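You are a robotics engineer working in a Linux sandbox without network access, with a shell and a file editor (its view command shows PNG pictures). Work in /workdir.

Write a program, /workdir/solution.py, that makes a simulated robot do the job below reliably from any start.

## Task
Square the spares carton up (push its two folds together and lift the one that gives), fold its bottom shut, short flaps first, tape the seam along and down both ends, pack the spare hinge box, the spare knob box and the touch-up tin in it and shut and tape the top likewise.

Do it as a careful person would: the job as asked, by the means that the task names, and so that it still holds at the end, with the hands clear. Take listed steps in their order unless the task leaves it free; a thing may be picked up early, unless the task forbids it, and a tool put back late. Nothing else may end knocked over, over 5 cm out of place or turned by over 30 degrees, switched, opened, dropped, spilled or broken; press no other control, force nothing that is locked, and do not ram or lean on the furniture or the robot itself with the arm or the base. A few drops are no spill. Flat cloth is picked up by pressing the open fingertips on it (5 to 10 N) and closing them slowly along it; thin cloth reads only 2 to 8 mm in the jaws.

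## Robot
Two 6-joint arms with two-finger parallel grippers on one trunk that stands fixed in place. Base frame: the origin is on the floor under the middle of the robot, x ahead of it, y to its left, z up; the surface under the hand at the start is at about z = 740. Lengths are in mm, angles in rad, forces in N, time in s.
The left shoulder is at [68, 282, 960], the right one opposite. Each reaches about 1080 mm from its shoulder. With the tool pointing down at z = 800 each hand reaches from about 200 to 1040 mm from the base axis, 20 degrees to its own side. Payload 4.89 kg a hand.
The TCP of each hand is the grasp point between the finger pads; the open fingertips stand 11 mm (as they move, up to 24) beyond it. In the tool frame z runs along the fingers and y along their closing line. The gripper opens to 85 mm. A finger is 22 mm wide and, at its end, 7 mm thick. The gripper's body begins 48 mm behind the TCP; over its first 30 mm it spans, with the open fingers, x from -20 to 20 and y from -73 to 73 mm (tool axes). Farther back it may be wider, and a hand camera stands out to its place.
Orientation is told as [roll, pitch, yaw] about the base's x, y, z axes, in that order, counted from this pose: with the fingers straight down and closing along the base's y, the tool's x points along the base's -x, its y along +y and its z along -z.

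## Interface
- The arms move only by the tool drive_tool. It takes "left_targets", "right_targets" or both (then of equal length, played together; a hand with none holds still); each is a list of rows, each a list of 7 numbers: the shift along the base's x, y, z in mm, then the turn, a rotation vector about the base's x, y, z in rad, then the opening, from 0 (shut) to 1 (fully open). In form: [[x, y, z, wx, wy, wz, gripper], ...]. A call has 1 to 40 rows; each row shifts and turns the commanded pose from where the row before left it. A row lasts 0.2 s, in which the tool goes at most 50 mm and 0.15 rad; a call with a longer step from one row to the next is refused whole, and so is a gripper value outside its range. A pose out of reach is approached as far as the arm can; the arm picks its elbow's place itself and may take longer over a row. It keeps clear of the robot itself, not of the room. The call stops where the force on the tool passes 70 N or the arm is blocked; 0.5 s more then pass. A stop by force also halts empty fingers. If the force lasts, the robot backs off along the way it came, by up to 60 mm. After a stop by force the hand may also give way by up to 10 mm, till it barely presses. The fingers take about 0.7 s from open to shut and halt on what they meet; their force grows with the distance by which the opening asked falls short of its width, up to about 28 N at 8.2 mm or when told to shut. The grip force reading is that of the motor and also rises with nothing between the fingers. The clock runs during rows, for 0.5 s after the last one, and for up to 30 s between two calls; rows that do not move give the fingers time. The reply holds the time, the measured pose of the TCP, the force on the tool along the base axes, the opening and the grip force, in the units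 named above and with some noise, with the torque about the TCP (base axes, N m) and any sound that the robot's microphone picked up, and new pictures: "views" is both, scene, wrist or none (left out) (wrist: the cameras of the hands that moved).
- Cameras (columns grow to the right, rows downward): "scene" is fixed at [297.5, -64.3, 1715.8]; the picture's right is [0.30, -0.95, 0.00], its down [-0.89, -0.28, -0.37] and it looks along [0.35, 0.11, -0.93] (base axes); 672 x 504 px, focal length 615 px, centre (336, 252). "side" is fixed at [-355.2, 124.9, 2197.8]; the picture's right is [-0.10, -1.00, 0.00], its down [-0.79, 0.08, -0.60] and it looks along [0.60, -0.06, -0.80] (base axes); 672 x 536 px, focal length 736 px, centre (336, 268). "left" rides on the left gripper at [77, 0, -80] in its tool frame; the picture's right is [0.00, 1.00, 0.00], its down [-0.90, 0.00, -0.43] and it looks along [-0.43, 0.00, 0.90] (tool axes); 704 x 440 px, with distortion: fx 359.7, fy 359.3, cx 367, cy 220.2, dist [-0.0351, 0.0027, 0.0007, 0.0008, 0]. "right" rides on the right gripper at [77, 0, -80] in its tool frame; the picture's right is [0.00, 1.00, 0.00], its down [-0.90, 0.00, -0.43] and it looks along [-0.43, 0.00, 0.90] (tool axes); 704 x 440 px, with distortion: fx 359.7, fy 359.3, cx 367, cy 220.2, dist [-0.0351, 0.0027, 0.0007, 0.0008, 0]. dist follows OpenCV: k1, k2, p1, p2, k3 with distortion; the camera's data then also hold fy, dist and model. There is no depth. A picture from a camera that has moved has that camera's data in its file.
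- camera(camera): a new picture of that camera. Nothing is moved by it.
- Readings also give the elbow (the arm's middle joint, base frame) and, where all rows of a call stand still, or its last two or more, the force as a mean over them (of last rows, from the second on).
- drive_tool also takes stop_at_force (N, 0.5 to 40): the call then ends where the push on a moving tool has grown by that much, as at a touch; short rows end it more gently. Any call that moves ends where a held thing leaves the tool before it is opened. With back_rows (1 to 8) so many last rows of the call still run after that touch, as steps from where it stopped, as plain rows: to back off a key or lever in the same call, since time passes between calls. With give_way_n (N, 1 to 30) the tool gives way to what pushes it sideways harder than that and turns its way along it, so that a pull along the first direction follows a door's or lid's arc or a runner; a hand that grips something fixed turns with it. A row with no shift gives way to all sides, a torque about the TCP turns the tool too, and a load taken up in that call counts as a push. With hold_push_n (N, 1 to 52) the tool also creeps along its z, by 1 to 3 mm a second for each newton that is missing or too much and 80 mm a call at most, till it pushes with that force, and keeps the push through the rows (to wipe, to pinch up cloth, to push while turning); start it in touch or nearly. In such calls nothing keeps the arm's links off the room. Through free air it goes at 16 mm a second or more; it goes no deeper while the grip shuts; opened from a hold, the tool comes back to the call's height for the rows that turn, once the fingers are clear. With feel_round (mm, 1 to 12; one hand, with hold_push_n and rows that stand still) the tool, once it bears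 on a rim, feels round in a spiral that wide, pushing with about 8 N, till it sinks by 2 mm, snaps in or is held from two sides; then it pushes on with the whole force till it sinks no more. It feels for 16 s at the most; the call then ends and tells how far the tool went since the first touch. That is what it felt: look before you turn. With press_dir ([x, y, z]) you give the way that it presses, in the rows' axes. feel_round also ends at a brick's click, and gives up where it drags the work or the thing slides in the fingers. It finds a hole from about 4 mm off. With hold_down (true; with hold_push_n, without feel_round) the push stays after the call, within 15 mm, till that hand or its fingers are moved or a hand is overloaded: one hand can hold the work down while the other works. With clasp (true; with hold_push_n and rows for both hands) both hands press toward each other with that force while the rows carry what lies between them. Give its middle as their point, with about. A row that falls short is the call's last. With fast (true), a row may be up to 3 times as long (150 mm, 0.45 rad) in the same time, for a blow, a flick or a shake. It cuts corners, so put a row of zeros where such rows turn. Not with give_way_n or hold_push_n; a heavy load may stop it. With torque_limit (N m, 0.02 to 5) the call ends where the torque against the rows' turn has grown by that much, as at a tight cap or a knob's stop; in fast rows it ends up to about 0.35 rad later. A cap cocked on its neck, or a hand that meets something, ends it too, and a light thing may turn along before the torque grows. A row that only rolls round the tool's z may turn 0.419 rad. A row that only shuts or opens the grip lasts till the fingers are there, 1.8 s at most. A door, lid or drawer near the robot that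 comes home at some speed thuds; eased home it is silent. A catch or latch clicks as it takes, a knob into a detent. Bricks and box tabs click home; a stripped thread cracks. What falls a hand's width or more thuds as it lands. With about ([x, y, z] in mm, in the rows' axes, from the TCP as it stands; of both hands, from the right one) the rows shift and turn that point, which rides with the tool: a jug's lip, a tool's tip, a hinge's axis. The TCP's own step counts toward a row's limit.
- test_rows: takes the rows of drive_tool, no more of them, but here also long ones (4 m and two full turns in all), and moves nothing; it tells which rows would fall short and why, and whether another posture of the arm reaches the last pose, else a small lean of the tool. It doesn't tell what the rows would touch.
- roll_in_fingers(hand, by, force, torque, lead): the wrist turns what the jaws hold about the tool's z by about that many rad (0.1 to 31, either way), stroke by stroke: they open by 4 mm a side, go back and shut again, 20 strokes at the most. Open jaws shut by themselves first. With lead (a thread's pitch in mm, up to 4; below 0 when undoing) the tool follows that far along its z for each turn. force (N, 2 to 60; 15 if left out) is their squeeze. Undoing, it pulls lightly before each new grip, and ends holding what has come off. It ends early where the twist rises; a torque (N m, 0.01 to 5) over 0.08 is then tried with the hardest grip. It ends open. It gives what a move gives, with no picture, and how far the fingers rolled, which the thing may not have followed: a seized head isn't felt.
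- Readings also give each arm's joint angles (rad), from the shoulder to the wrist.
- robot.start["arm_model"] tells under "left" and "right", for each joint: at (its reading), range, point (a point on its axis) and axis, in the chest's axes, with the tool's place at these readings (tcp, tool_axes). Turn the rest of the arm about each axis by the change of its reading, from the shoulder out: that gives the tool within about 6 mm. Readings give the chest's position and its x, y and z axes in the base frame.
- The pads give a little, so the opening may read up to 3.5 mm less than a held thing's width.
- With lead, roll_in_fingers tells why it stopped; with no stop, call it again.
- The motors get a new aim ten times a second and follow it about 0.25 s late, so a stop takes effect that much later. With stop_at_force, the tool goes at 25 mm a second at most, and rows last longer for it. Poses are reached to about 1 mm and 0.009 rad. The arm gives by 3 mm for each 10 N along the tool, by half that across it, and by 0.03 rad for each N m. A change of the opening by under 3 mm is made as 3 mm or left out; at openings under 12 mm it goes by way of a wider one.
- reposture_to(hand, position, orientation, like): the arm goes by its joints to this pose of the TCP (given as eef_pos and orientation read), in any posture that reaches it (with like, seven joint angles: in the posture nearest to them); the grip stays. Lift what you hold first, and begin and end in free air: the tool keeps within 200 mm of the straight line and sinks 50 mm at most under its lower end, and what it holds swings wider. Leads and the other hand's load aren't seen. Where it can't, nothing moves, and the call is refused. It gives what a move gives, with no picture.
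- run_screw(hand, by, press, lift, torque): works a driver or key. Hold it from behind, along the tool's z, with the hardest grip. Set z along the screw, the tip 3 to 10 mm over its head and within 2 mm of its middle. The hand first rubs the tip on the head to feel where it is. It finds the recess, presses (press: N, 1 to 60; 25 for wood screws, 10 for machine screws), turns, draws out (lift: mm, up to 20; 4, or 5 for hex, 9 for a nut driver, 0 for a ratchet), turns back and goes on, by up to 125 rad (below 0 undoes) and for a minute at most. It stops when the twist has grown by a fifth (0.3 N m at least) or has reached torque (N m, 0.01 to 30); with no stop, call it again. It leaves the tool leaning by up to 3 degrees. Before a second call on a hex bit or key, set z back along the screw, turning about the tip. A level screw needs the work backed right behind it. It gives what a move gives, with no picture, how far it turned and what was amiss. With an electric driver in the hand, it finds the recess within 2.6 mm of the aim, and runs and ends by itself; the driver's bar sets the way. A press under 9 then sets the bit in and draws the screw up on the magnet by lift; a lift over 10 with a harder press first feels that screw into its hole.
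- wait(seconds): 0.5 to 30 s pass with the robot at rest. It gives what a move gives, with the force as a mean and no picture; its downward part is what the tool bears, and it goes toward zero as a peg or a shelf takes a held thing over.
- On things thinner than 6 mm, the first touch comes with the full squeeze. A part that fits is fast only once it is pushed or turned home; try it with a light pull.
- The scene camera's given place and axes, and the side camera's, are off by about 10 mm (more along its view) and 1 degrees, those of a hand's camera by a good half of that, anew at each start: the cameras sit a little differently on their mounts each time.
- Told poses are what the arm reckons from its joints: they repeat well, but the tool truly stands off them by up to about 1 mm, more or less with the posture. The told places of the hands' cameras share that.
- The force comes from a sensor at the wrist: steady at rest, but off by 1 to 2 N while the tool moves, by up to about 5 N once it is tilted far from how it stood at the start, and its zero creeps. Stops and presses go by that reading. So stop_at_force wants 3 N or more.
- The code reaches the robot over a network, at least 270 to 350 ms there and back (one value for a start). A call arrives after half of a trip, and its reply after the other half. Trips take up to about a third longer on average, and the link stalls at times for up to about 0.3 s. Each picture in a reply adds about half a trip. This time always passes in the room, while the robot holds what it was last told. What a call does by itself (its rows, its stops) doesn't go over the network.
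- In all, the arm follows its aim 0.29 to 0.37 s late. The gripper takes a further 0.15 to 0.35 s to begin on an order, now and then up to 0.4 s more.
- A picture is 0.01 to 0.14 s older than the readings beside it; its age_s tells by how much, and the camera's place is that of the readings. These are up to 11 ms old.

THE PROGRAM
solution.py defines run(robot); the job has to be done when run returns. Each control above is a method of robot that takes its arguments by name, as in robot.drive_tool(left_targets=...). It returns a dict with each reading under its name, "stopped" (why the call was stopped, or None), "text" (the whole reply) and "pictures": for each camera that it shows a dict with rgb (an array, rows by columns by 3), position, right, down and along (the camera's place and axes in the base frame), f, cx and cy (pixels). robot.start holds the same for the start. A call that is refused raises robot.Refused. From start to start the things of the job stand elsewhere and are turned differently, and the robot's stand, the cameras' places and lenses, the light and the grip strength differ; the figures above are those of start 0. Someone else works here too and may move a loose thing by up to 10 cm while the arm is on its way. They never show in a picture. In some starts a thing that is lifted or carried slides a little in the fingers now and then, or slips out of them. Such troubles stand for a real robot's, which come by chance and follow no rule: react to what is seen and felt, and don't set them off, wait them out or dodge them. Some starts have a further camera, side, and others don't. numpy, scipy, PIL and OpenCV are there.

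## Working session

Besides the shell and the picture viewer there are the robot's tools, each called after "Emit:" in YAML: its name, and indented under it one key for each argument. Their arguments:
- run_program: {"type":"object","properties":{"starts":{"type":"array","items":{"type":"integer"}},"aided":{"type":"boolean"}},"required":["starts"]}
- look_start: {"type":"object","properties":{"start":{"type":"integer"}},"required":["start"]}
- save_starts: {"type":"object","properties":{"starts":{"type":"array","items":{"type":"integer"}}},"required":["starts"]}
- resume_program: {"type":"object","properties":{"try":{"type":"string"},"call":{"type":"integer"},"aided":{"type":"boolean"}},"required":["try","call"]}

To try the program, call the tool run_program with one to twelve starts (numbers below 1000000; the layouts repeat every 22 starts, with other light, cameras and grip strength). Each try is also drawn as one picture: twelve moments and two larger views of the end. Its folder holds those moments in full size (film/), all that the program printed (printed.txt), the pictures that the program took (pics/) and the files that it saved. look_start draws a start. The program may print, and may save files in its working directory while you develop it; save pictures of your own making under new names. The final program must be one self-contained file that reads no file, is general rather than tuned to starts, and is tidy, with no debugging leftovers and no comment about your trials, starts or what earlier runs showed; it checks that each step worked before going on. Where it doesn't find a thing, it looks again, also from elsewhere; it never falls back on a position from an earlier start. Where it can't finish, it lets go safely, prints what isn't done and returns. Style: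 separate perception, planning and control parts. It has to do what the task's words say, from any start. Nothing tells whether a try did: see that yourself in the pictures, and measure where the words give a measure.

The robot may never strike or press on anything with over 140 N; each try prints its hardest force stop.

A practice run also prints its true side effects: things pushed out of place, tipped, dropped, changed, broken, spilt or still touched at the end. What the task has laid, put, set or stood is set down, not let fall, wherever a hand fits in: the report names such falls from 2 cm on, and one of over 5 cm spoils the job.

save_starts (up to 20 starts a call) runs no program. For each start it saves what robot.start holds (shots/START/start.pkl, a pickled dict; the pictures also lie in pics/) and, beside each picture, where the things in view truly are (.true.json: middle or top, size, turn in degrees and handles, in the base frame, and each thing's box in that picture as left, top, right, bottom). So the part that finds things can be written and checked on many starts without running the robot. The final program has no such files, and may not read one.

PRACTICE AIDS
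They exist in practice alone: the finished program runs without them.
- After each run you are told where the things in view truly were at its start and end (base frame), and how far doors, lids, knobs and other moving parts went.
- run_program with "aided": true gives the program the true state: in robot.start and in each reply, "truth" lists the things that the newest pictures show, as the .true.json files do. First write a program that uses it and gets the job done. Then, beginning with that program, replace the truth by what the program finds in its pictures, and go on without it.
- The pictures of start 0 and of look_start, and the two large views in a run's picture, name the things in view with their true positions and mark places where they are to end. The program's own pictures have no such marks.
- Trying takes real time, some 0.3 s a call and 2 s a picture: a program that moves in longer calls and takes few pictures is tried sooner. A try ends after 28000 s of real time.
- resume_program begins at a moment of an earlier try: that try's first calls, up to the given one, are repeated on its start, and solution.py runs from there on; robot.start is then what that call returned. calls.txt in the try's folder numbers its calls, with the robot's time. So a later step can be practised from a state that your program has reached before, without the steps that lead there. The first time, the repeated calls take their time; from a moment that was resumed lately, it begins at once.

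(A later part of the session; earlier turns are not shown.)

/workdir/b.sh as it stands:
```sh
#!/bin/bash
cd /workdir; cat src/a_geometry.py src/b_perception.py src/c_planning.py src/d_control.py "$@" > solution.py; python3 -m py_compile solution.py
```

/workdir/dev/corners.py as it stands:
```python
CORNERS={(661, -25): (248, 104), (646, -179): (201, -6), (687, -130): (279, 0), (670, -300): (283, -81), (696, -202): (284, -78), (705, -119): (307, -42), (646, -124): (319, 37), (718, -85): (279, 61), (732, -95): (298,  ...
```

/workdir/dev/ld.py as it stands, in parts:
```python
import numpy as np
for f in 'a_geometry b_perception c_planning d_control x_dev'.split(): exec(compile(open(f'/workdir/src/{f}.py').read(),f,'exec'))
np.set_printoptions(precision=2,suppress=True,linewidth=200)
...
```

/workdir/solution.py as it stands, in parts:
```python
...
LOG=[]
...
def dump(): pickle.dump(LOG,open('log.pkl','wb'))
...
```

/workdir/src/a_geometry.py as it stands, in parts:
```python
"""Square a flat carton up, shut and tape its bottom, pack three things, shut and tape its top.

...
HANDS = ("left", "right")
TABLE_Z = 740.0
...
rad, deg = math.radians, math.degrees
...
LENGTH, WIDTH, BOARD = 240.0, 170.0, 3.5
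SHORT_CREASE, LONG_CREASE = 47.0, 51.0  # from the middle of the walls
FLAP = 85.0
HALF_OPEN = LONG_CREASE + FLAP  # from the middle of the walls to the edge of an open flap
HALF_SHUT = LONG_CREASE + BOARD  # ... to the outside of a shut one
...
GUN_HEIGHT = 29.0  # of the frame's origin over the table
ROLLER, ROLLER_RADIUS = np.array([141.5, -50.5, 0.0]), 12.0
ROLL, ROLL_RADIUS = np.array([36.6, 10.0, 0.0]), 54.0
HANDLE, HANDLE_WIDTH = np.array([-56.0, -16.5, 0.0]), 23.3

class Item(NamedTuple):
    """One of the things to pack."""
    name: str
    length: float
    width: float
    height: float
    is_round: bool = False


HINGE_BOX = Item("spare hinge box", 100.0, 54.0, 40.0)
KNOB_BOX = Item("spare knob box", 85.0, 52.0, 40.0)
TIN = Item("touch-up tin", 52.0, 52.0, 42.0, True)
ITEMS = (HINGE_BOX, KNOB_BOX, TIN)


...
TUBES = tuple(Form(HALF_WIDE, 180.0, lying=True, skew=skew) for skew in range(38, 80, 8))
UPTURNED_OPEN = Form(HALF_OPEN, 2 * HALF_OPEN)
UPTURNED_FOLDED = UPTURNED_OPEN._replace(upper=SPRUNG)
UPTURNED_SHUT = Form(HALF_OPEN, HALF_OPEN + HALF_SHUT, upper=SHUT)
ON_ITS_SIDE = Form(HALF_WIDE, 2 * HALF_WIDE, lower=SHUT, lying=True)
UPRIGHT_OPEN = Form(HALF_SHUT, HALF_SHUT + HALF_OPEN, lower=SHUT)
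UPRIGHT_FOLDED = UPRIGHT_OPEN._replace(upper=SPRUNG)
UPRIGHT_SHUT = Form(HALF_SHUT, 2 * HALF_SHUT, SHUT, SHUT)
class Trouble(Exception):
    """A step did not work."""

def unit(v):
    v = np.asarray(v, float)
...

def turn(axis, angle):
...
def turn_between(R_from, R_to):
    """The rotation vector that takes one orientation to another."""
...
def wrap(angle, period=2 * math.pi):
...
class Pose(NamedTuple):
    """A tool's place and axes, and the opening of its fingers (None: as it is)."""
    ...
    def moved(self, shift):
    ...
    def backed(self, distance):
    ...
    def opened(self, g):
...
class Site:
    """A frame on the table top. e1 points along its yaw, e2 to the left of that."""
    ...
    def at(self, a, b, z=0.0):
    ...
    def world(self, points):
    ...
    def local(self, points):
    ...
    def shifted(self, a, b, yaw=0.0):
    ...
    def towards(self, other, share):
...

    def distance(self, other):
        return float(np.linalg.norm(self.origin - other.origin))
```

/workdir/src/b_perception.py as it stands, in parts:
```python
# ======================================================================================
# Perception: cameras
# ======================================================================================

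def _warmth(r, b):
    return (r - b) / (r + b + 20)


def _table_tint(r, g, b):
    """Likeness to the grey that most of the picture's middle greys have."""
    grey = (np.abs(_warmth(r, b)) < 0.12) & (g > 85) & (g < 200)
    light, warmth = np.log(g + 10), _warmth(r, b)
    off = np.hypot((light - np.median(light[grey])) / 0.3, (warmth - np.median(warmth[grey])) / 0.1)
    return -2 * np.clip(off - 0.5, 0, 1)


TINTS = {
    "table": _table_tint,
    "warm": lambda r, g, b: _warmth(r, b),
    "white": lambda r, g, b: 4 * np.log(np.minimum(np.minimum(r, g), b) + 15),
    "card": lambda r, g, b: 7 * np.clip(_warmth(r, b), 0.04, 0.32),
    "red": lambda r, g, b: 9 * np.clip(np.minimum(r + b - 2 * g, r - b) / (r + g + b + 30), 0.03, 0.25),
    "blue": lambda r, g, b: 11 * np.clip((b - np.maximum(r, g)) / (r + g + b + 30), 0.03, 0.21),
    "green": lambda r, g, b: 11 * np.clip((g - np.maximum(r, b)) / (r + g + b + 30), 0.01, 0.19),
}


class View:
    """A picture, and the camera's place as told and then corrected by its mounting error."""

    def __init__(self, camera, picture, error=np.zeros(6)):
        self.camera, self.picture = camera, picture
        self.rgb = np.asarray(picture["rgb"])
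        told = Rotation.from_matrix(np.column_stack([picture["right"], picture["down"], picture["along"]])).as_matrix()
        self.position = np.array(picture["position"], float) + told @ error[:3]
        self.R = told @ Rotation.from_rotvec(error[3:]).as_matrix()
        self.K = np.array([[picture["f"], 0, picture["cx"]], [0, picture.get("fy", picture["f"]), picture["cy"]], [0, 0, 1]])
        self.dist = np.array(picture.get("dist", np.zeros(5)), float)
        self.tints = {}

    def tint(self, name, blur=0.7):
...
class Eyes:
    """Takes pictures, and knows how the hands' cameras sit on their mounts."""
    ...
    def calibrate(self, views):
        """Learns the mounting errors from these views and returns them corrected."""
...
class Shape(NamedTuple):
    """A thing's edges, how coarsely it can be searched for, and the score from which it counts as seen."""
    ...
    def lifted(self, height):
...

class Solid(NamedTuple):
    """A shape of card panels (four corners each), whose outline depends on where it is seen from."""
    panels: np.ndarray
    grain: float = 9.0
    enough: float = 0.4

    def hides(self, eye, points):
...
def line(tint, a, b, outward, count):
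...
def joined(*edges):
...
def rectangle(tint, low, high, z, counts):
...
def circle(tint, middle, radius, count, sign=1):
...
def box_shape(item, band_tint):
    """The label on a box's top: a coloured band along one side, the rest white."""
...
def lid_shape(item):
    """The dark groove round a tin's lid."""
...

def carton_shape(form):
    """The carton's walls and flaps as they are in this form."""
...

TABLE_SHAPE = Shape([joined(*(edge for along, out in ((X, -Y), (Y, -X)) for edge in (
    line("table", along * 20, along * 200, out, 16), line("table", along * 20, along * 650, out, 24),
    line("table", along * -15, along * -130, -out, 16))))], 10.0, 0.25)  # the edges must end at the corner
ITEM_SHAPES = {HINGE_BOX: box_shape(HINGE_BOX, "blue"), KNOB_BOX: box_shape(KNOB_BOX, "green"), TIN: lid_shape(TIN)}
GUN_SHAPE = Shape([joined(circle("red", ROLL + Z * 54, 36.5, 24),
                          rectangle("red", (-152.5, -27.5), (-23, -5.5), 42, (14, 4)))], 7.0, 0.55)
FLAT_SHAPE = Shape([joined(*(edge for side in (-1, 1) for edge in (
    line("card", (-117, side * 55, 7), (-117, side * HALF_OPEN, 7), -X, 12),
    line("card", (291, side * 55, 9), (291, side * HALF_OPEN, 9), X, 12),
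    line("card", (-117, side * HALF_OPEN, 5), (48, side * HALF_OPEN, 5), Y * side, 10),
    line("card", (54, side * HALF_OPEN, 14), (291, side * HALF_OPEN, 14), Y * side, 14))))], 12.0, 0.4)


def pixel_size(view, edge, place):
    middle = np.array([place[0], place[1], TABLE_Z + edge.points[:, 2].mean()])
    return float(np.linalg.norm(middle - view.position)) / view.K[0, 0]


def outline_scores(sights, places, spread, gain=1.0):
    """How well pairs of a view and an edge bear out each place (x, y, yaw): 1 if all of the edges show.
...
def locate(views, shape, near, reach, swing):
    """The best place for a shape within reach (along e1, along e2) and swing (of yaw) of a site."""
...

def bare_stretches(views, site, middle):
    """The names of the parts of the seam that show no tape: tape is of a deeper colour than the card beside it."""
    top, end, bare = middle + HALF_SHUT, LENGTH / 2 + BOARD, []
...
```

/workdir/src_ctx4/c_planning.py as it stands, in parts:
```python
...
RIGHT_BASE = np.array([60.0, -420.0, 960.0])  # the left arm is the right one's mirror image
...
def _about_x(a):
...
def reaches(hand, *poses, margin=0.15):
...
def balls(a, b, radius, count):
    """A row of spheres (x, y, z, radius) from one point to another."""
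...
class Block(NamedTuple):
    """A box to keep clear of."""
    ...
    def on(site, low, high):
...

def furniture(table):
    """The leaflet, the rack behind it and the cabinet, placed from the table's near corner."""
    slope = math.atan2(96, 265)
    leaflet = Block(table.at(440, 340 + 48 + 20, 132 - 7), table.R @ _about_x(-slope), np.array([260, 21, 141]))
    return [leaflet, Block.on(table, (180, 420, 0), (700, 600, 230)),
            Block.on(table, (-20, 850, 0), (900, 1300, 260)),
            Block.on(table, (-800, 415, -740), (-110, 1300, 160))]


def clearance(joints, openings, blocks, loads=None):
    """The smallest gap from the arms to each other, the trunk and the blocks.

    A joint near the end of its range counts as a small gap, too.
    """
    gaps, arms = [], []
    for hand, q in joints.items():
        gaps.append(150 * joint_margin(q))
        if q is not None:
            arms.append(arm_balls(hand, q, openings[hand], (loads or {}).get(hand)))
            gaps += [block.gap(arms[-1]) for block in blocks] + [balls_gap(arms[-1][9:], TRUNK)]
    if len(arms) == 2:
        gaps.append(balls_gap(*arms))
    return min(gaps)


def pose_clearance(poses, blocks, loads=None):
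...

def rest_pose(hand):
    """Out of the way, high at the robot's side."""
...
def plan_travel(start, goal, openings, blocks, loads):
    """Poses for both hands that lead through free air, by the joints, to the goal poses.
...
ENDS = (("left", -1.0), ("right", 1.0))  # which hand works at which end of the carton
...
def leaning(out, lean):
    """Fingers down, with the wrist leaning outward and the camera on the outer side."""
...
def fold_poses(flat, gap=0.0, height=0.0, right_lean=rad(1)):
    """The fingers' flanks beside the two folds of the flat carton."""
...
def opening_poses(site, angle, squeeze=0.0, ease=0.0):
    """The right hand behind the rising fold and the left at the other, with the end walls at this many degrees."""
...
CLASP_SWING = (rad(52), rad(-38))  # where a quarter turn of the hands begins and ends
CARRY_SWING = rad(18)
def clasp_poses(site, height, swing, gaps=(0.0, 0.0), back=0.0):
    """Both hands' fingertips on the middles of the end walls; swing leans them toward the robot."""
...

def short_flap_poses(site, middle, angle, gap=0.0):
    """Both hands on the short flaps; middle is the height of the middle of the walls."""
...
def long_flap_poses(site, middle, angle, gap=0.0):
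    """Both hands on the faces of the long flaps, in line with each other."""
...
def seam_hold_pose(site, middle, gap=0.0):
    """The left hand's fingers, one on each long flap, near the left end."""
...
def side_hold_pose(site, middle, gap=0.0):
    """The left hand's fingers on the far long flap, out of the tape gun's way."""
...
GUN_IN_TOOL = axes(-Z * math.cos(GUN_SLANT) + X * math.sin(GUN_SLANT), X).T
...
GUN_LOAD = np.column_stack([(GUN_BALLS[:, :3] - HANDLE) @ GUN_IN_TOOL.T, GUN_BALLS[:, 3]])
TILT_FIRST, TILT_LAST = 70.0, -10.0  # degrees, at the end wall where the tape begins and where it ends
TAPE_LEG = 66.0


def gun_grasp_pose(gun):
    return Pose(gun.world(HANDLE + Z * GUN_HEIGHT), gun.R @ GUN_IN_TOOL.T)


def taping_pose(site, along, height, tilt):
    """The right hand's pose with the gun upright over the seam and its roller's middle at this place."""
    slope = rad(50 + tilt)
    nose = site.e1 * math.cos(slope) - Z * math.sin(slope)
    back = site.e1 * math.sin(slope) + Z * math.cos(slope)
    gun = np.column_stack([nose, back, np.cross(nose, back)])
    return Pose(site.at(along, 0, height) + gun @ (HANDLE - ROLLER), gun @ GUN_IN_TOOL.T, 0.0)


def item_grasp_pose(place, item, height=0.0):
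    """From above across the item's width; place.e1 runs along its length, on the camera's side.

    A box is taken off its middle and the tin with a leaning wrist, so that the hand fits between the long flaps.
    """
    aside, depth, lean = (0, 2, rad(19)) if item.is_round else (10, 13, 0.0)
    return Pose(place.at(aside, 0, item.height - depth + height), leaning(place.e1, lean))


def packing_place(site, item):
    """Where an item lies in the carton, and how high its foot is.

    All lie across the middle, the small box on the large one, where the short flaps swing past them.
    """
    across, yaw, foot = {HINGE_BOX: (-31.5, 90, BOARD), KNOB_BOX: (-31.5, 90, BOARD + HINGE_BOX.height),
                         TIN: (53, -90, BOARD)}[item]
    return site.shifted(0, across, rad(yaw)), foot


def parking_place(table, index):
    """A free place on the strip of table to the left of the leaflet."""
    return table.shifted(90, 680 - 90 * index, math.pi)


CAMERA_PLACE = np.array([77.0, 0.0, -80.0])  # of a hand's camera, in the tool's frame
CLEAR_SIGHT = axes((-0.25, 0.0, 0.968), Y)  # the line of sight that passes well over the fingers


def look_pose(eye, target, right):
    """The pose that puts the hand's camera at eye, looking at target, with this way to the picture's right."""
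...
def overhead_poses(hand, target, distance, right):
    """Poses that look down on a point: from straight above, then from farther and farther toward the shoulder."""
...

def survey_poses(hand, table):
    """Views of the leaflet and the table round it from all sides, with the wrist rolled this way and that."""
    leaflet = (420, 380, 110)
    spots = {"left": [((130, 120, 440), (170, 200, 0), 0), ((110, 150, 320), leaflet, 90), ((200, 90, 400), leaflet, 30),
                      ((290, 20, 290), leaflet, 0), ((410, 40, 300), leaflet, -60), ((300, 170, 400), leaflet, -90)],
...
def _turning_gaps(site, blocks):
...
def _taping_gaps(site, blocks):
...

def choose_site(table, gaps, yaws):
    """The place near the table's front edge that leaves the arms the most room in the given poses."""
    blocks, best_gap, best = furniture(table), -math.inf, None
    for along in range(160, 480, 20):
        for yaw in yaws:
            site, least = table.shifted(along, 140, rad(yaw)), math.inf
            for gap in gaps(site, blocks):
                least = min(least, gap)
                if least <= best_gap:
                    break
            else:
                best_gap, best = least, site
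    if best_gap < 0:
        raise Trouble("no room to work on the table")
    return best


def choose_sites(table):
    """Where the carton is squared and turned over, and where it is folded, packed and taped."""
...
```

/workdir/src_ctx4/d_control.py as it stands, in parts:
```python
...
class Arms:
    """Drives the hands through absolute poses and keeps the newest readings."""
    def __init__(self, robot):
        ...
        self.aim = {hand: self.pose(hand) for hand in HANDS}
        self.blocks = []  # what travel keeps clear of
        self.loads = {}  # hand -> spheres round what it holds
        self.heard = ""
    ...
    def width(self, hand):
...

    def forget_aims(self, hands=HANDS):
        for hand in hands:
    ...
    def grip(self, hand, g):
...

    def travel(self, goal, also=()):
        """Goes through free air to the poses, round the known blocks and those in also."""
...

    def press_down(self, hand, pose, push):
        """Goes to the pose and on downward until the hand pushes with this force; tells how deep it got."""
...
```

View /workdir/v/a.png

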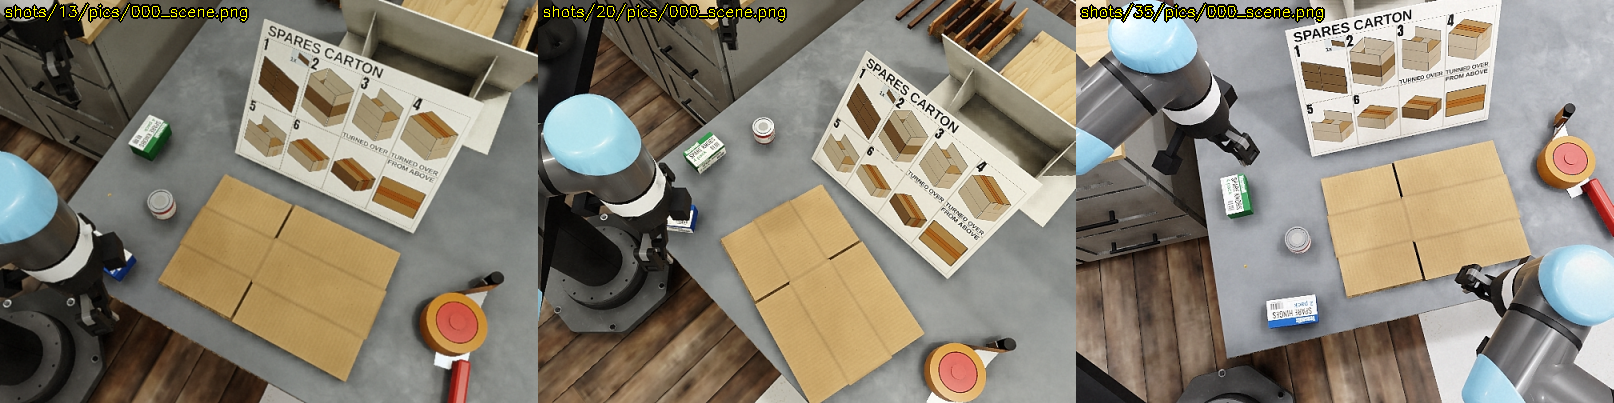

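```bash
cd /workdir
python3 - <<'E'
s=open('src/a_geometry.py').read()
s=s.replace('''class Item(NamedTuple):
    """One of the things to pack."""
    name: str
    length: float
    width: float
    height: float
    is_round: bool = False


HINGE_BOX = Item("spare hinge box", 100.0, 54.0, 40.0)
KNOB_BOX = Item("spare knob box", 85.0, 52.0, 40.0)
TIN = Item("touch-up tin", 52.0, 52.0, 42.0, True)
ITEMS = (HINGE_BOX, KNOB_BOX, TIN)
''','''class Thing(NamedTuple):
    """Something that lies loose on the table."""
    name: str
    length: float
    width: float
    height: float
    middle: float = 0.0  # how far its middle lies along its length from its frame's origin


HINGE_BOX = Thing("spare hinge box", 100.0, 54.0, 40.0)
KNOB_BOX = Thing("spare knob box", 85.0, 52.0, 40.0)
TIN = Thing("touch-up tin", 52.0, 52.0, 42.0)
ITEMS = (HINGE_BOX, KNOB_BOX, TIN)
GUN = Thing("tape gun", 307.0, 125.0, 58.0)
CARTON = Thing("carton", LENGTH + WIDTH, 2 * HALF_OPEN, 12.0, WIDTH / 2)  # as it lies flat
''')
s=s.replace('''    def distance(self, other):
        return float(np.linalg.norm(self.origin - other.origin))
''','''    def distance(self, other):
        return float(np.linalg.norm(self.origin - other.origin))

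    def is_near(self, other, distance, degrees):
        return self.distance(other) <= distance and abs(wrap(self.yaw - other.yaw)) <= rad(degrees)


def carton_panels(form):
    """The outer faces of the carton's walls and flaps in its site's frame, four corners each."""
    foot = np.array([[-LENGTH, -WIDTH, 0], [LENGTH, -WIDTH, 0]]) / 2
    corners = np.vstack([foot, foot[::-1] + turn(Z, rad(form.skew)) @ X * WIDTH])
    panels = []
    for side, (a, b) in enumerate(zip(corners, np.roll(corners, -1, axis=0))):
        along = unit(b - a)
        out, crease = np.cross(along, Z), SHORT_CREASE if side % 2 else LONG_CREASE
        ends = np.array([a - along * 2, b + along * 2]) + out * BOARD
        panels.append([*(ends - Z * crease), *(ends[::-1] + Z * crease)])
        for up, bends in ((Z, form.upper), (-Z, form.lower)):
            bend = rad(bends[1 - side % 2])
            root = np.array([a, b]) + up * crease + (out * math.cos(bend) + up * math.sin(bend)) * BOARD
            panels.append([*root, *(root[::-1] + (up * math.cos(bend) - out * math.sin(bend)) * FLAP)])
    roll = turn(X, math.pi / 2) if form.lying else np.eye(3)
    return np.array(panels) @ roll.T + Z * form.middle
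''')
open('src/a_geometry.py','w').write(s)

s=open('src/b_perception.py').read()
s=s.replace(s[s.index('def carton_shape(form):'):s.index('TABLE_SHAPE =')],'')
old=s[s.index('ITEM_SHAPES ='):s.index('def pixel_size')]
new='''SHAPES = {
    HINGE_BOX: box_shape(HINGE_BOX, "blue"),
    KNOB_BOX: box_shape(KNOB_BOX, "green"),
    TIN: lid_shape(TIN),
    GUN: Shape([joined(circle("red", ROLL + Z * 54, 36.5, 24),
                       rectangle("red", (-152.5, -27.5), (-23, -5.5), 42, (14, 4)))], 7.0, 0.55),
    CARTON: Shape([joined(*(edge for side in (-1, 1) for edge in (
        line("card", (-117, side * 55, 7), (-117, side * HALF_OPEN, 7), -X, 12),
        line("card", (291, side * 55, 9), (291, side * HALF_OPEN, 9), X, 12),
        line("card", (-117, side * HALF_OPEN, 5), (48, side * HALF_OPEN, 5), Y * side, 10),
        line("card", (54, side * HALF_OPEN, 14), (291, side * HALF_OPEN, 14), Y * side, 14))))], 12.0, 0.4),
}
SWINGS = {HINGE_BOX: math.pi, KNOB_BOX: math.pi, TIN: 0.0, GUN: math.pi, CARTON: rad(70)}  # of the yaws to try


'''
s=s.replace(old,new)
s=s.replace('''def bare_stretches(''','''def locate_carton(views, forms, near):
    """The one of these forms that the views bear out best, and its sighting."""
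    found = []
    for form in forms:
        shape = Solid(carton_panels(form))
        site = locate(views, shape, near, 120, rad(25)).site
        found.append((form, locate(views, shape, site, 1, 0.01)))
    return max(found, key=lambda entry: entry[1].score)


def bare_stretches(''')
s=s.replace('''    panels: np.ndarray
    grain: float = 9.0
    enough: float = 0.4
''','''    panels: np.ndarray
    grain: float = 9.0
''')
s=s.replace('''class Solid(NamedTuple):''','''CARTON_SEEN = 0.4  # the score from which the opened carton counts as seen


class Solid(NamedTuple):''')
open('src/b_perception.py','w').write(s)

s=open('src/c_planning.py').read()
s=s.replace(s[s.index('def furniture(table):'):s.index('def clearance(')],'''def furniture(table):
    """The leaflet, the rack behind it and the cabinet, placed from the table's near corner."""
    slope = math.atan2(96, 265)
    return {"leaflet": Block(table.at(440, 408, 125), table.R @ _about_x(-slope), np.array([260, 21, 141])),
            "leaflet's stand": Block.on(table, (180, 420, 0), (700, 600, 230)),
            "rack": Block.on(table, (-20, 850, 0), (900, 1300, 260)),
            "cabinet": Block.on(table, (-800, 415, -740), (-110, 1300, 160))}


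def table_block(table):
    return Block.on(table, (0, 0, -30), (1500, 1500, 0))


def thing_block(thing, site):
    half = np.array([thing.length, thing.width, 0]) / (2.3 if thing is TIN else 2)
    return Block.on(site.shifted(thing.middle, 0), -half, half + Z * thing.height)


def carton_block(site, form):
    corners = carton_panels(form).reshape(-1, 3)
    return Block.on(site, corners.min(axis=0), corners.max(axis=0))


''')
s=s.replace('''def rest_pose(hand):''','''def first_free(hand, poses, blocks):
    """The first of the poses that leaves the arm enough room."""
    for pose in poses:
        if pose_clearance({hand: pose}, blocks) >= 15:
            return pose
    raise Trouble(f"no room for the {hand} arm")


def rest_pose(hand):''')
s=s.replace('''TILT_FIRST, TILT_LAST = 70.0, -10.0  # degrees, at the end wall where the tape begins and where it ends
TAPE_LEG = 66.0


def gun_grasp_pose(gun):
    return Pose(gun.world(HANDLE + Z * GUN_HEIGHT), gun.R @ GUN_IN_TOOL.T)
''','''TILT_FIRST, TILT_LAST = 70.0, -10.0  # degrees, at the end wall where the tape begins and where it ends
TAPE_LEG = 66.0


def gun_grasp_pose(gun):
    return Pose(gun.world(HANDLE + Z * GUN_HEIGHT), gun.R @ GUN_IN_TOOL.T)


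def can_grasp(grasp):
    return reaches("right", grasp, grasp.backed(90), grasp.moved(Z * 90), margin=0.25)


def gun_drag_pose(gun):
    """A grip on the end of the handle, turned as far as the arm needs to reach a gun that lies far off."""
    butt = gun.shifted(-120, HANDLE[1])
    for yaw in (0, -5, 5, -10, 10, -15, 15, -20, -25):
        pose = Pose(butt.at(0, 0, GUN_HEIGHT), butt.shifted(0, 0, rad(yaw)).R @ GUN_IN_TOOL.T)
        if can_grasp(pose):
            return pose
    raise Trouble("the tape gun is out of reach")


def gun_rest(home):
    """The place most like the gun's own at which the arm can lay it down and take it up."""
    toward = unit((RIGHT_BASE - home.origin) * (1, 1, 0))
    for share in np.arange(0, 3, 0.05):
        for sign in (-1, 1):
            site = Site(home.origin + toward * 50 * share, home.yaw + sign * rad(26) * share)
            if can_grasp(gun_grasp_pose(site)):
                return site
    raise Trouble("the tape gun's place is out of reach")


class Station(NamedTuple):
    """A place of the roller's middle (along the carton, height), the way off the card there, and the gun's tilt."""
    place: np.ndarray
    normal: np.ndarray
    tilt: float


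def seam_stations(top):
    """The roller's way in three parts: up the right end and onto the top, along the top, and down the left end."""
    end = LENGTH / 2 + BOARD

    def station(along, height, degrees, tilt):
        normal = np.array([math.cos(rad(degrees)), math.sin(rad(degrees))])
        return Station(np.array([along, height]) + normal * ROLLER_RADIUS, normal, tilt)

    leg, corner = np.linspace(top - TAPE_LEG, top - 6, 6), (20, 45, 70, 90)
    first = ([station(end, height, 0, TILT_FIRST) for height in leg]
             + [station(end - 1, top - 1, angle, TILT_FIRST) for angle in corner]
             + [station(along, top, 90, TILT_FIRST) for along in (112, 98, 80, 60)])
    second = [station(along, top, 90, np.interp(along, [0, 60], [TILT_LAST, TILT_FIRST]))
              for along in (60, 48, 36, 24, 12, 0, -20, -40, -60, -80, -98, -112)]
    third = ([station(1 - end, top - 1, 180 - angle, TILT_LAST) for angle in corner[::-1]]
             + [station(-end, height, 180, TILT_LAST) for height in leg[::-1]])
    return first, second, third
''')
old=s[s.index('def item_grasp_pose('):s.index('def packing_place(')]
new='''def item_grasp_pose(place, item, height=0.0):
    """From above across the item's width; place.e1 runs along its length, on the camera's side.

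    A box is taken off its middle and the tin with a leaning wrist, so that the hand fits between the long flaps.
    """
    aside, depth, lean = (0, 2, rad(19)) if item is TIN else (10, 13, 0.0)
    return Pose(place.at(aside, 0, item.height - depth + height), leaning(place.e1, lean))


def item_opening(item):
    return (item.width + 14) / 85


def choose_grasp(item, site, blocks, hand_now):
    """The way round to take an item that leaves the hand most room, and that room."""
    yaws = np.arange(12) * math.pi / 6 if item is TIN else (site.yaw, site.yaw + math.pi)

    def room(place):
        grasp = item_grasp_pose(place, item).opened(item_opening(item))
        gap = min(25, *(pose_clearance({"left": grasp.moved(Z * height)}, blocks) for height in (0, 80)))
        return gap - np.linalg.norm(turn_between(hand_now.R, grasp.R))

    place = max((Site(site.origin, yaw) for yaw in yaws), key=room)
    return place, room(place)


'''
s=s.replace(old,new)
old=s[s.index('def parking_place('):s.index('CAMERA_PLACE =')]
new='''PARKING_LANE = 90.0  # from the table's left edge; this strip leads past the leaflet


def is_parked(table, site):
    along, back, _ = table.local(site.origin)
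    return along < 160 and back > 450


def parking_place(table, item, blocks):
    """The farthest free place on the strip of table to the left of the leaflet."""
    for back in range(690, 450, -10):
        place = table.shifted(PARKING_LANE, back, math.pi)
        grasp = item_grasp_pose(place, item).opened(item_opening(item))
        if pose_clearance({"left": grasp}, blocks) >= 12:
            return place
    raise Trouble(f"no free place for the {item.name}")


'''
s=s.replace(old,new)
s=s.replace('''def survey_poses(hand, table):''','''def end_view_poses(hand, site, top):
    """Poses that look at the hand's end of the opened carton from outside and above."""
    sign = dict(ENDS)[hand]
    for out, up in ((270, 170), (230, 200), (180, 230)):
        for aside in (0, 50, -50, 100, -100):
            yield look_pose(site.at(sign * out, aside, top + up), site.at(sign * 40, 0, top - 60), -site.e2 * sign)


LOOKOUTS = (("left", 170, 190), ("right", 800, 200), ("left", 430, 170), ("left", 90, 560))  # on the table


def survey_poses(hand, table):''')
s=s.replace('[((130, 120, 440), (170, 200, 0), 0),','[((150, 150, 440), (170, 190, 0), 90),')
old=s[s.index('def choose_site('):s.index('def choose_sites(')]
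new='''def choose_site(table, gaps, yaws):
    """The place near the table's front edge that leaves the arms the most room in the given poses."""
    blocks, best_room, best = furniture(table).values(), math.inf, None
    for along in range(180, 460, 20):
        for yaw in yaws:
            site = table.shifted(along, 140, rad(yaw))
            crowding = sum(math.exp(-gap / 8) for gap in gaps(site, blocks))
            if crowding < best_room:
                best_room, best = crowding, site
    if min(gaps(best, blocks)) < 0:
        raise Trouble("no room to work on the table")
    return best


'''
s=s.replace(old,new).replace('best_room','least')
open('src/c_planning.py','w').write(s)
E
cat > /tmp/t.py <<'E'
exec(open('/workdir/dev/ld.py').read()); exec(open('/workdir/dev/corners.py').read()); import time
print(leaning(X,.5)[:,1], -np.cross(Z,X))
for c in list(CORNERS.values()):
    table=Site(c,rad(-45)); t=time.time(); A,B=choose_sites(table); bl=furniture(table).values()
    from itertools import islice
    def idx(h,s,top):
        for i,p in enumerate(end_view_poses(h,s,top)):
            if pose_clearance({h:p},bl)>=15: return i
    print(c,table.local(A.origin)[0].round(),round(deg(A.yaw)),'%.0f'%min(_turning_gaps(A,bl)),'|',table.local(B.origin)[0].round(),round(deg(B.yaw)),np.array(list(_taping_gaps(B,bl))).round().astype(int),[idx(h,s,top) for s in (A,B) for top in (109,272) for h in HANDS],'%.1fs'%(time.time()-t))
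E
python3 /tmp/t.py
```

```text
[ 0. -1.  0.] [-0. -1. -0.]
(248, 104) 320.0 -65 44 | 360.0 -37 [59 63 70 53 92 52 64 58 97 53 72 22] [0, 0, 0, 0, 0, 0, 0, 2] 1.5s
(201, -6) 280.0 -72 26 | 360.0 -41 [43 47 53 34 77 51 44 44 79 34 57 21] [0, 0, 0, 0, 0, 0, 0, 0] 1.5s
(279, 0) 260.0 -72 55 | 300.0 -49 [60 63 71 63 83 51 62 58 97 62 68 21] [0, 0, 0, 0, 0, 0, 0, 0] 1.5s
(283, -81) 220.0 -79 41 | 280.0 -49 [67 71 64 46 69 51 64 54 98 46 57 21] [0, 0, 0, 0, 0, 0, 0, 0] 1.5s
(284, -78) 220.0 -79 41 | 280.0 -49 [68 71 65 47 69 51 64 54 98 47 58 21] [0, 0, 0, 0, 0, 0, 0, 0] 1.5s
(307, -42) 260.0 -72 50 | 260.0 -49 [68 66 70 59 80 51 64 57 97 59 65 21] [0, 0, 0, 0, 0, 0, 0, 0] 1.5s
(319, 37) 260.0 -72 57 | 260.0 -37 [60 64 70 54 93 52 65 58 97 54 73 22] [0, 0, 0, 0, 0, 0, 0, 2] 1.5s
(279, 61) 300.0 -65 57 | 320.0 -37 [61 66 68 49 89 52 66 56 98 49 69 22] [0, 0, 0, 0, 0, 0, 0, 2] 1.5s
(298, 28) 300.0 -65 51 | 300.0 -37 [67 71 67 45 85 52 71 55 98 45 66 22] [0, 0, 0, 0, 0, 0, 0, 2] 1.5s
(310, -43) 260.0 -72 50 | 240.0 -49 [61 66 69 62 87 51 64 57 97 59 68 21] [0, 0, 0, 0, 0, 0, 0, 0] 1.5s
(284, -1) 260.0 -72 55 | 300.0 -49 [60 62 73 63 81 51 61 58 97 63 67 21] [0, 0, 0, 0, 0, 0, 0, 0] 1.5s
(390, 34) 220.0 -79 64 | 180.0 -37 [ 62  57  80  65 102  59  57  44  93  64  80  32] [0, 0, 0, 0, 0, 0, 0, 2] 1.4s
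(312, 32) 260.0 -72 56 | 280.0 -37 [65 68 69 49 89 52 67 56 98 49 69 22] [0, 0, 0, 0, 0, 0, 0, 2] 1.5s
(347, -12) 220.0 -79 63 | 180.0 -37 [34 38 67 55 95 59 39 41 92 53 80 32] [0, 0, 0, 0, 0, 0, 0, 0] 1.5s
(341, -87) 220.0 -79 56 | 180.0 -37 [38 43 56 38 80 59 44 44 80 38 64 32] [0, 0, 0, 0, 0, 0, 0, 0] 1.4s
(347, 5) 220.0 -79 58 | 180.0 -37 [37 41 70 59 98 59 42 44 87 56 83 32] [0, 0, 0, 0, 0, 0, 0, 0] 1.5s
(369, -5) 220.0 -79 64 | 180.0 -37 [55 60 71 57 96 59 61 57 97 57 77 32] [0, 0, 0, 0, 0, 0, 0, 2] 1.4s
(372, -4) 220.0 -79 64 | 180.0 -37 [58 63 72 57 96 59 63 57 97 57 76 32] [0, 0, 0, 0, 0, 0, 0, 2] 1.3s
(268, -13) 260.0 -72 53 | 300.0 -49 [63 67 67 59 83 51 64 56 97 58 66 21] [0, 0, 0, 0, 0, 0, 0, 0] 1.3s
(313, 24) 260.0 -72 59 | 280.0 -37 [67 70 68 48 87 52 68 56 98 48 68 22] [0, 0, 0, 0, 0, 0, 0, 2] 1.2s
```

```bash
cd /workdir && python3 - <<'E'
s=open('src/d_control.py').read()
head=s[:s.index('# ======================================================================================\n# Control: the carton')]
head=head.replace('''        self.blocks = []  # what travel keeps clear of
''','''        self.blocks = {}  # what travel keeps clear of, by name
''')
old=head[head.index('    def travel(self, goal, also=()):'):head.index('    def press_down(')]
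new='''    def travel(self, goal):
        """Goes through free air to the poses, round the known blocks."""
        openings = {hand: max(self.aim[hand].g, goal.get(hand, self.aim[hand]).g or 0.0) for hand in HANDS}
        path = plan_travel(self.aim, goal, openings, self.blocks.values(), self.loads)
        self.move(path, step=30.0 if self.loads else 45.0, settle=2)
        self.forget_aims(goal)

    def rest(self, *hands):
        goal = {hand: rest_pose(hand) for hand in hands or HANDS}
        if any(np.linalg.norm(pose.p - self.aim[hand].p) > 10 for hand, pose in goal.items()):
            self.travel(goal)

    def draw_back(self):
        """Takes both hands out of whatever they are low over: back along the fingers, then up."""
        self.forget_aims()
        for hand in HANDS:
            pose = self.aim[hand]
            path = [pose.backed(25), pose.backed(25).moved(Z * 110)]
            if pose.p[2] < TABLE_Z + 330 and reaches(hand, *path, margin=0.05):
                self.move([{hand: pose} for pose in path], step=15)

'''
head=head.replace(old,new)
body='''# ======================================================================================
# Control: the carton
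# ======================================================================================

def raised(poses, height):
    return {hand: pose.moved(Z * height) for hand, pose in poses.items()}


def feel_forces(arms):
    return {hand: arms.force(hand) for hand in HANDS}


def pinch_force(arms, site, free):
    """How hard the hands push toward each other along the carton."""
    return np.mean([sign * (arms.force(hand) - free[hand]) @ site.e1 for hand, sign in ENDS])


def come_in(arms, poses):
    """The last stretch toward a thing, on which nothing should be touched."""
    if arms.move(poses, step=10, touch=6, settle=2):
        raise Trouble("a hand met something on its way in")


def flank_folds(arms, flat, right_lean=rad(1)):
    arms.travel(fold_poses(flat, 12, 40, right_lean))
    come_in(arms, fold_poses(flat, 12, 0, right_lean))


def slide_flat(arms, flat, site):
    """Takes the flat carton between the hands by its two folds and slides it to the site."""
    leans = [rad(lean) for lean in range(1, -40, -4)
             if reaches("right", *(fold_poses(flat, 12, height, rad(lean))["right"] for height in (0, 40)), margin=0.3)]
    if not leans:
        raise Trouble("the carton's far fold is out of reach")
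    flank_folds(arms, flat, leans[0])
    arms.move(fold_poses(flat, -1, 0, leans[0]), step=4, settle=1)
    trace("pinch", arms)
    arms.move([fold_poses(flat.towards(site, k / 8), -1, 0, leans[0]) for k in range(1, 9)], step=15)
    arms.move([fold_poses(site, 10, 0, leans[0]), fold_poses(site, 10, 60, leans[0])], step=10)


def square_up(arms, site):
    """Pushes the folds together and lifts the one that gives, past square so that it stays near it."""
    flank_folds(arms, site)
    free, squeeze = feel_forces(arms), 1.0
    arms.move(fold_poses(site, -squeeze), step=3, settle=2)
    for lift in range(2, 16, 2):
        if pinch_force(arms, site, free) < 24:
            squeeze += 1.2
        poses = fold_poses(site, -squeeze)
        arms.move({"left": poses["left"], "right": poses["right"].moved(Z * lift)}, step=1, settle=2)
        trace("squeeze", arms)
    if pinch_force(arms, site, free) < 4:
        arms.move(fold_poses(site, 10, 14), step=5)
        raise Trouble("the folds were not between the hands")
    arms.move([opening_poses(site, 12, 3), opening_poses(site, 20, 1)]
              + [opening_poses(site, angle) for angle in range(30, 101, 10)], step=10)
    trace("100", arms)
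    left = arms.aim["left"]
    arms.move([{"left": left.moved(-site.e1 * 25 + Z * 8)}, {"left": left.moved(-site.e1 * 100 + Z * 100)}], step=25)
    arms.move([{"right": opening_poses(site, angle)["right"]} for angle in (110, 120, 130)], step=10, touch=12)
    trace("130", arms)
    arms.move([{"right": opening_poses(site, angle, ease=np.interp(angle, [50, 130], [6, 0]))["right"]}
               for angle in range(120, 39, -10)], step=15)
    arms.shift("right", site.e1 * 40 + Z * 60)


def clasp(arms, site, form, swing):
    """Clasps the carton by its end walls, which squares it; returns how far the hands are told to go into them."""
    gaps = (15.0, 15.0 + 1.2 * form.middle / math.tan(rad(form.skew)))
    arms.travel(clasp_poses(site, form.middle, swing, gaps, 40))
    come_in(arms, clasp_poses(site, form.middle, swing, gaps))
    free = feel_forces(arms)
    arms.move(clasp_poses(site, form.middle, swing, (6, 6)), step=10)
    for depth in np.arange(2.0, 8.0):
        arms.move(clasp_poses(site, form.middle, swing, (-depth, -depth)), step=3, settle=2)
        if pinch_force(arms, site, free) > 8:
            trace("clasp %g" % depth, arms)
            return depth
    arms.move(clasp_poses(site, form.middle, swing, gaps), step=10)
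    raise Trouble("the carton was not between the hands")


def set_carton_down(arms, site, height, swing, depth):
    arms.move(clasp_poses(site, height + 8, swing, (-depth, -depth)), step=10, settle=2)
    trace("over", arms)
    landed = arms.move(clasp_poses(site, height - 12, swing, (-depth, -depth)), step=2, touch=5)
    height = arms.pose("left").p[2] - clasp_poses(site, 0, swing)["left"].p[2]
    trace("down %s %.1f" % (landed, height), arms)
    arms.move(clasp_poses(site, height, swing, (15, 15)), step=4)
    arms.move(clasp_poses(site, height, swing, (15, 15), 70), step=25)


def quarter_turn(arms, start, site, before, after):
    """Rolls the carton away from the robot onto its next face, and sets it down at the site."""
    first, last = CLASP_SWING
    depth = clasp(arms, start, before, first)
    path = []
    for angle in np.linspace(0, math.pi / 2, 10):
        clear = before.middle * math.cos(angle) + after.middle * math.sin(angle) + 14
        path.append(clasp_poses(start.towards(site, angle / (math.pi / 2)), clear, first - angle, (-depth, -depth)))
    arms.move(path, step=18, twist=0.09)
    set_carton_down(arms, site, after.middle, last, depth)


def carry_carton(arms, start, site, form):
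    """Moves the carton to another site, just clear of the table."""
    depth = clasp(arms, start, form, CARRY_SWING)
    arms.move([clasp_poses(start.towards(site, k / 6), form.middle + 8, CARRY_SWING, (-depth, -depth)) for k in range(7)],
              step=15, twist=0.07)
    set_carton_down(arms, site, form.middle, CARRY_SWING, depth)


def fold_short_flaps(arms, site, middle):
    """Bends both short flaps far in, so that they spring back only to about level."""
    arms.travel(raised(short_flap_poses(site, middle, 0, 14), 50))
    come_in(arms, short_flap_poses(site, middle, 0, 14))
    free = feel_forces(arms)
    arms.move([short_flap_poses(site, middle, angle) for angle in np.linspace(0, OVERBEND, 11)], step=12, settle=2)
    trace("short", arms, True)
    felt = min(np.linalg.norm(arms.force(hand) - free[hand]) for hand in HANDS)
    arms.move([short_flap_poses(site, middle, angle, 3) for angle in np.linspace(OVERBEND, 50, 6)], step=15)
    arms.move(raised(arms.aim, 80))
    trace("short off", arms, True)
    if felt < 1.5:
        raise Trouble("a short flap was not under its hand")


def fold_long_flaps(arms, site, middle):
    """Folds both long flaps at once, so that their pushes cancel."""
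    arms.travel(raised(long_flap_poses(site, middle, 0, 14), 50))
    come_in(arms, long_flap_poses(site, middle, 0, 14))
    free = feel_forces(arms)
    arms.move([long_flap_poses(site, middle, angle) for angle in range(0, 91, 10)], step=8, settle=2)
    trace("long", arms, True)
    felt = max(np.linalg.norm(arms.force(hand) - free[hand]) for hand in HANDS)
    arms.move([long_flap_poses(site, middle, angle, 2) for angle in (75, 60, 45, 30)], step=15)
    arms.move(raised(arms.aim, 60))
    trace("long off", arms, True)
    if felt > 20:
        raise Trouble("the long flaps do not go down flat")


# ======================================================================================
# Control: the things to pack
# ======================================================================================

def pick_item(arms, item, place):
    """Takes an item from the hand's place over it."""
    grasp = item_grasp_pose(place, item)
    arms.move({"left": grasp.moved(Z * 40)}, step=20)
    come_in(arms, {"left": grasp})
    arms.grip("left", (item.width - 5) / 85)
    trace("grip", arms)
    if abs(arms.width("left") - item.width + 1) > 3:
        arms.grip("left", item_opening(item))
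        raise Trouble(f"the {item.name} is not between the fingers")
    arms.loads["left"] = balls((-item.length / 2 + 16, 0, 3), (item.length / 2 - 36, 0, 3), 30, 3)
    arms.shift("left", Z * CARRY_HEIGHT, step=20)


def lower_item(arms, item, grasp):
    """Lowers the held item until it stands; tells whether that was at about the height of this pose."""
    landed = arms.move({"left": grasp.moved(-Z * 8)}, step=2, touch=3.5)
    trace("put %s %.1f" % (landed, arms.pose("left").p[2] - grasp.p[2]), arms)
    return landed and arms.pose("left").p[2] - grasp.p[2] < 12


def let_item_go(arms, item):
    del arms.loads["left"]
    arms.grip("left", (item.width + 9) / 85)


def put_item(arms, item, place):
    grasp = item_grasp_pose(place, item)
    arms.travel({"left": grasp.moved(Z * CARRY_HEIGHT)})
    if arms.move({"left": grasp.moved(Z * 14)}, step=5, touch=5, settle=2) or not lower_item(arms, item, grasp):
        raise Trouble(f"the {item.name} did not come down on the table")
    let_item_go(arms, item)
    arms.move({"left": grasp.moved(Z * HOVER)}, step=25)


def pack_item(arms, item, site):
    """Sets the held item down in the carton and leaves the hand over it."""
    place, foot = packing_place(site, item)
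    grasp = item_grasp_pose(place, item)
    way_in = [grasp.moved(Z * 220 + (site.origin - place.origin) / 2), grasp.moved(Z * 110), grasp.moved(Z * (foot + 14))]
    arms.travel({"left": way_in[0]})
    met = arms.move([{"left": pose} for pose in way_in[1:]], step=5, touch=6, settle=2)
    trace("over %s" % met, arms)
    stands = not met and lower_item(arms, item, grasp.moved(Z * foot))
    if stands:
        let_item_go(arms, item)
    arms.move([{"left": pose} for pose in way_in[::-1] if pose.p[2] > arms.aim["left"].p[2]], step=20, settle=1)
    if not stands:
        raise Trouble(f"the {item.name} met something on its way into the carton")


# ======================================================================================
# Control: the tape gun
# ======================================================================================

def grip_handle(arms, grasp):
    """Grips the tape gun from the hand's place behind the grasp."""
    arms.move({"right": grasp.backed(45)}, step=20)
    come_in(arms, {"right": grasp})
    arms.grip("right", 0.0)
    trace("gun", arms)
    if abs(arms.width("right") - HANDLE_WIDTH) > 4:
        arms.grip("right", GUN_OPENING)
        raise Trouble("the tape gun's handle is not between the fingers")


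def leave_handle(arms):
    arms.grip("right", GUN_OPENING)
    arms.move({"right": arms.aim["right"].backed(90)}, step=20)


def drag_gun(arms, gun):
    """Slides a tape gun that lies too far off for the working grip toward the robot; tells where to."""
    site = gun_rest(gun, 20)
    grip_handle(arms, gun_drag_pose(gun))
    arms.move({"right": gun_drag_pose(site)}, step=8, twist=0.05, settle=1)
    leave_handle(arms)
    return site


def pick_gun(arms, gun):
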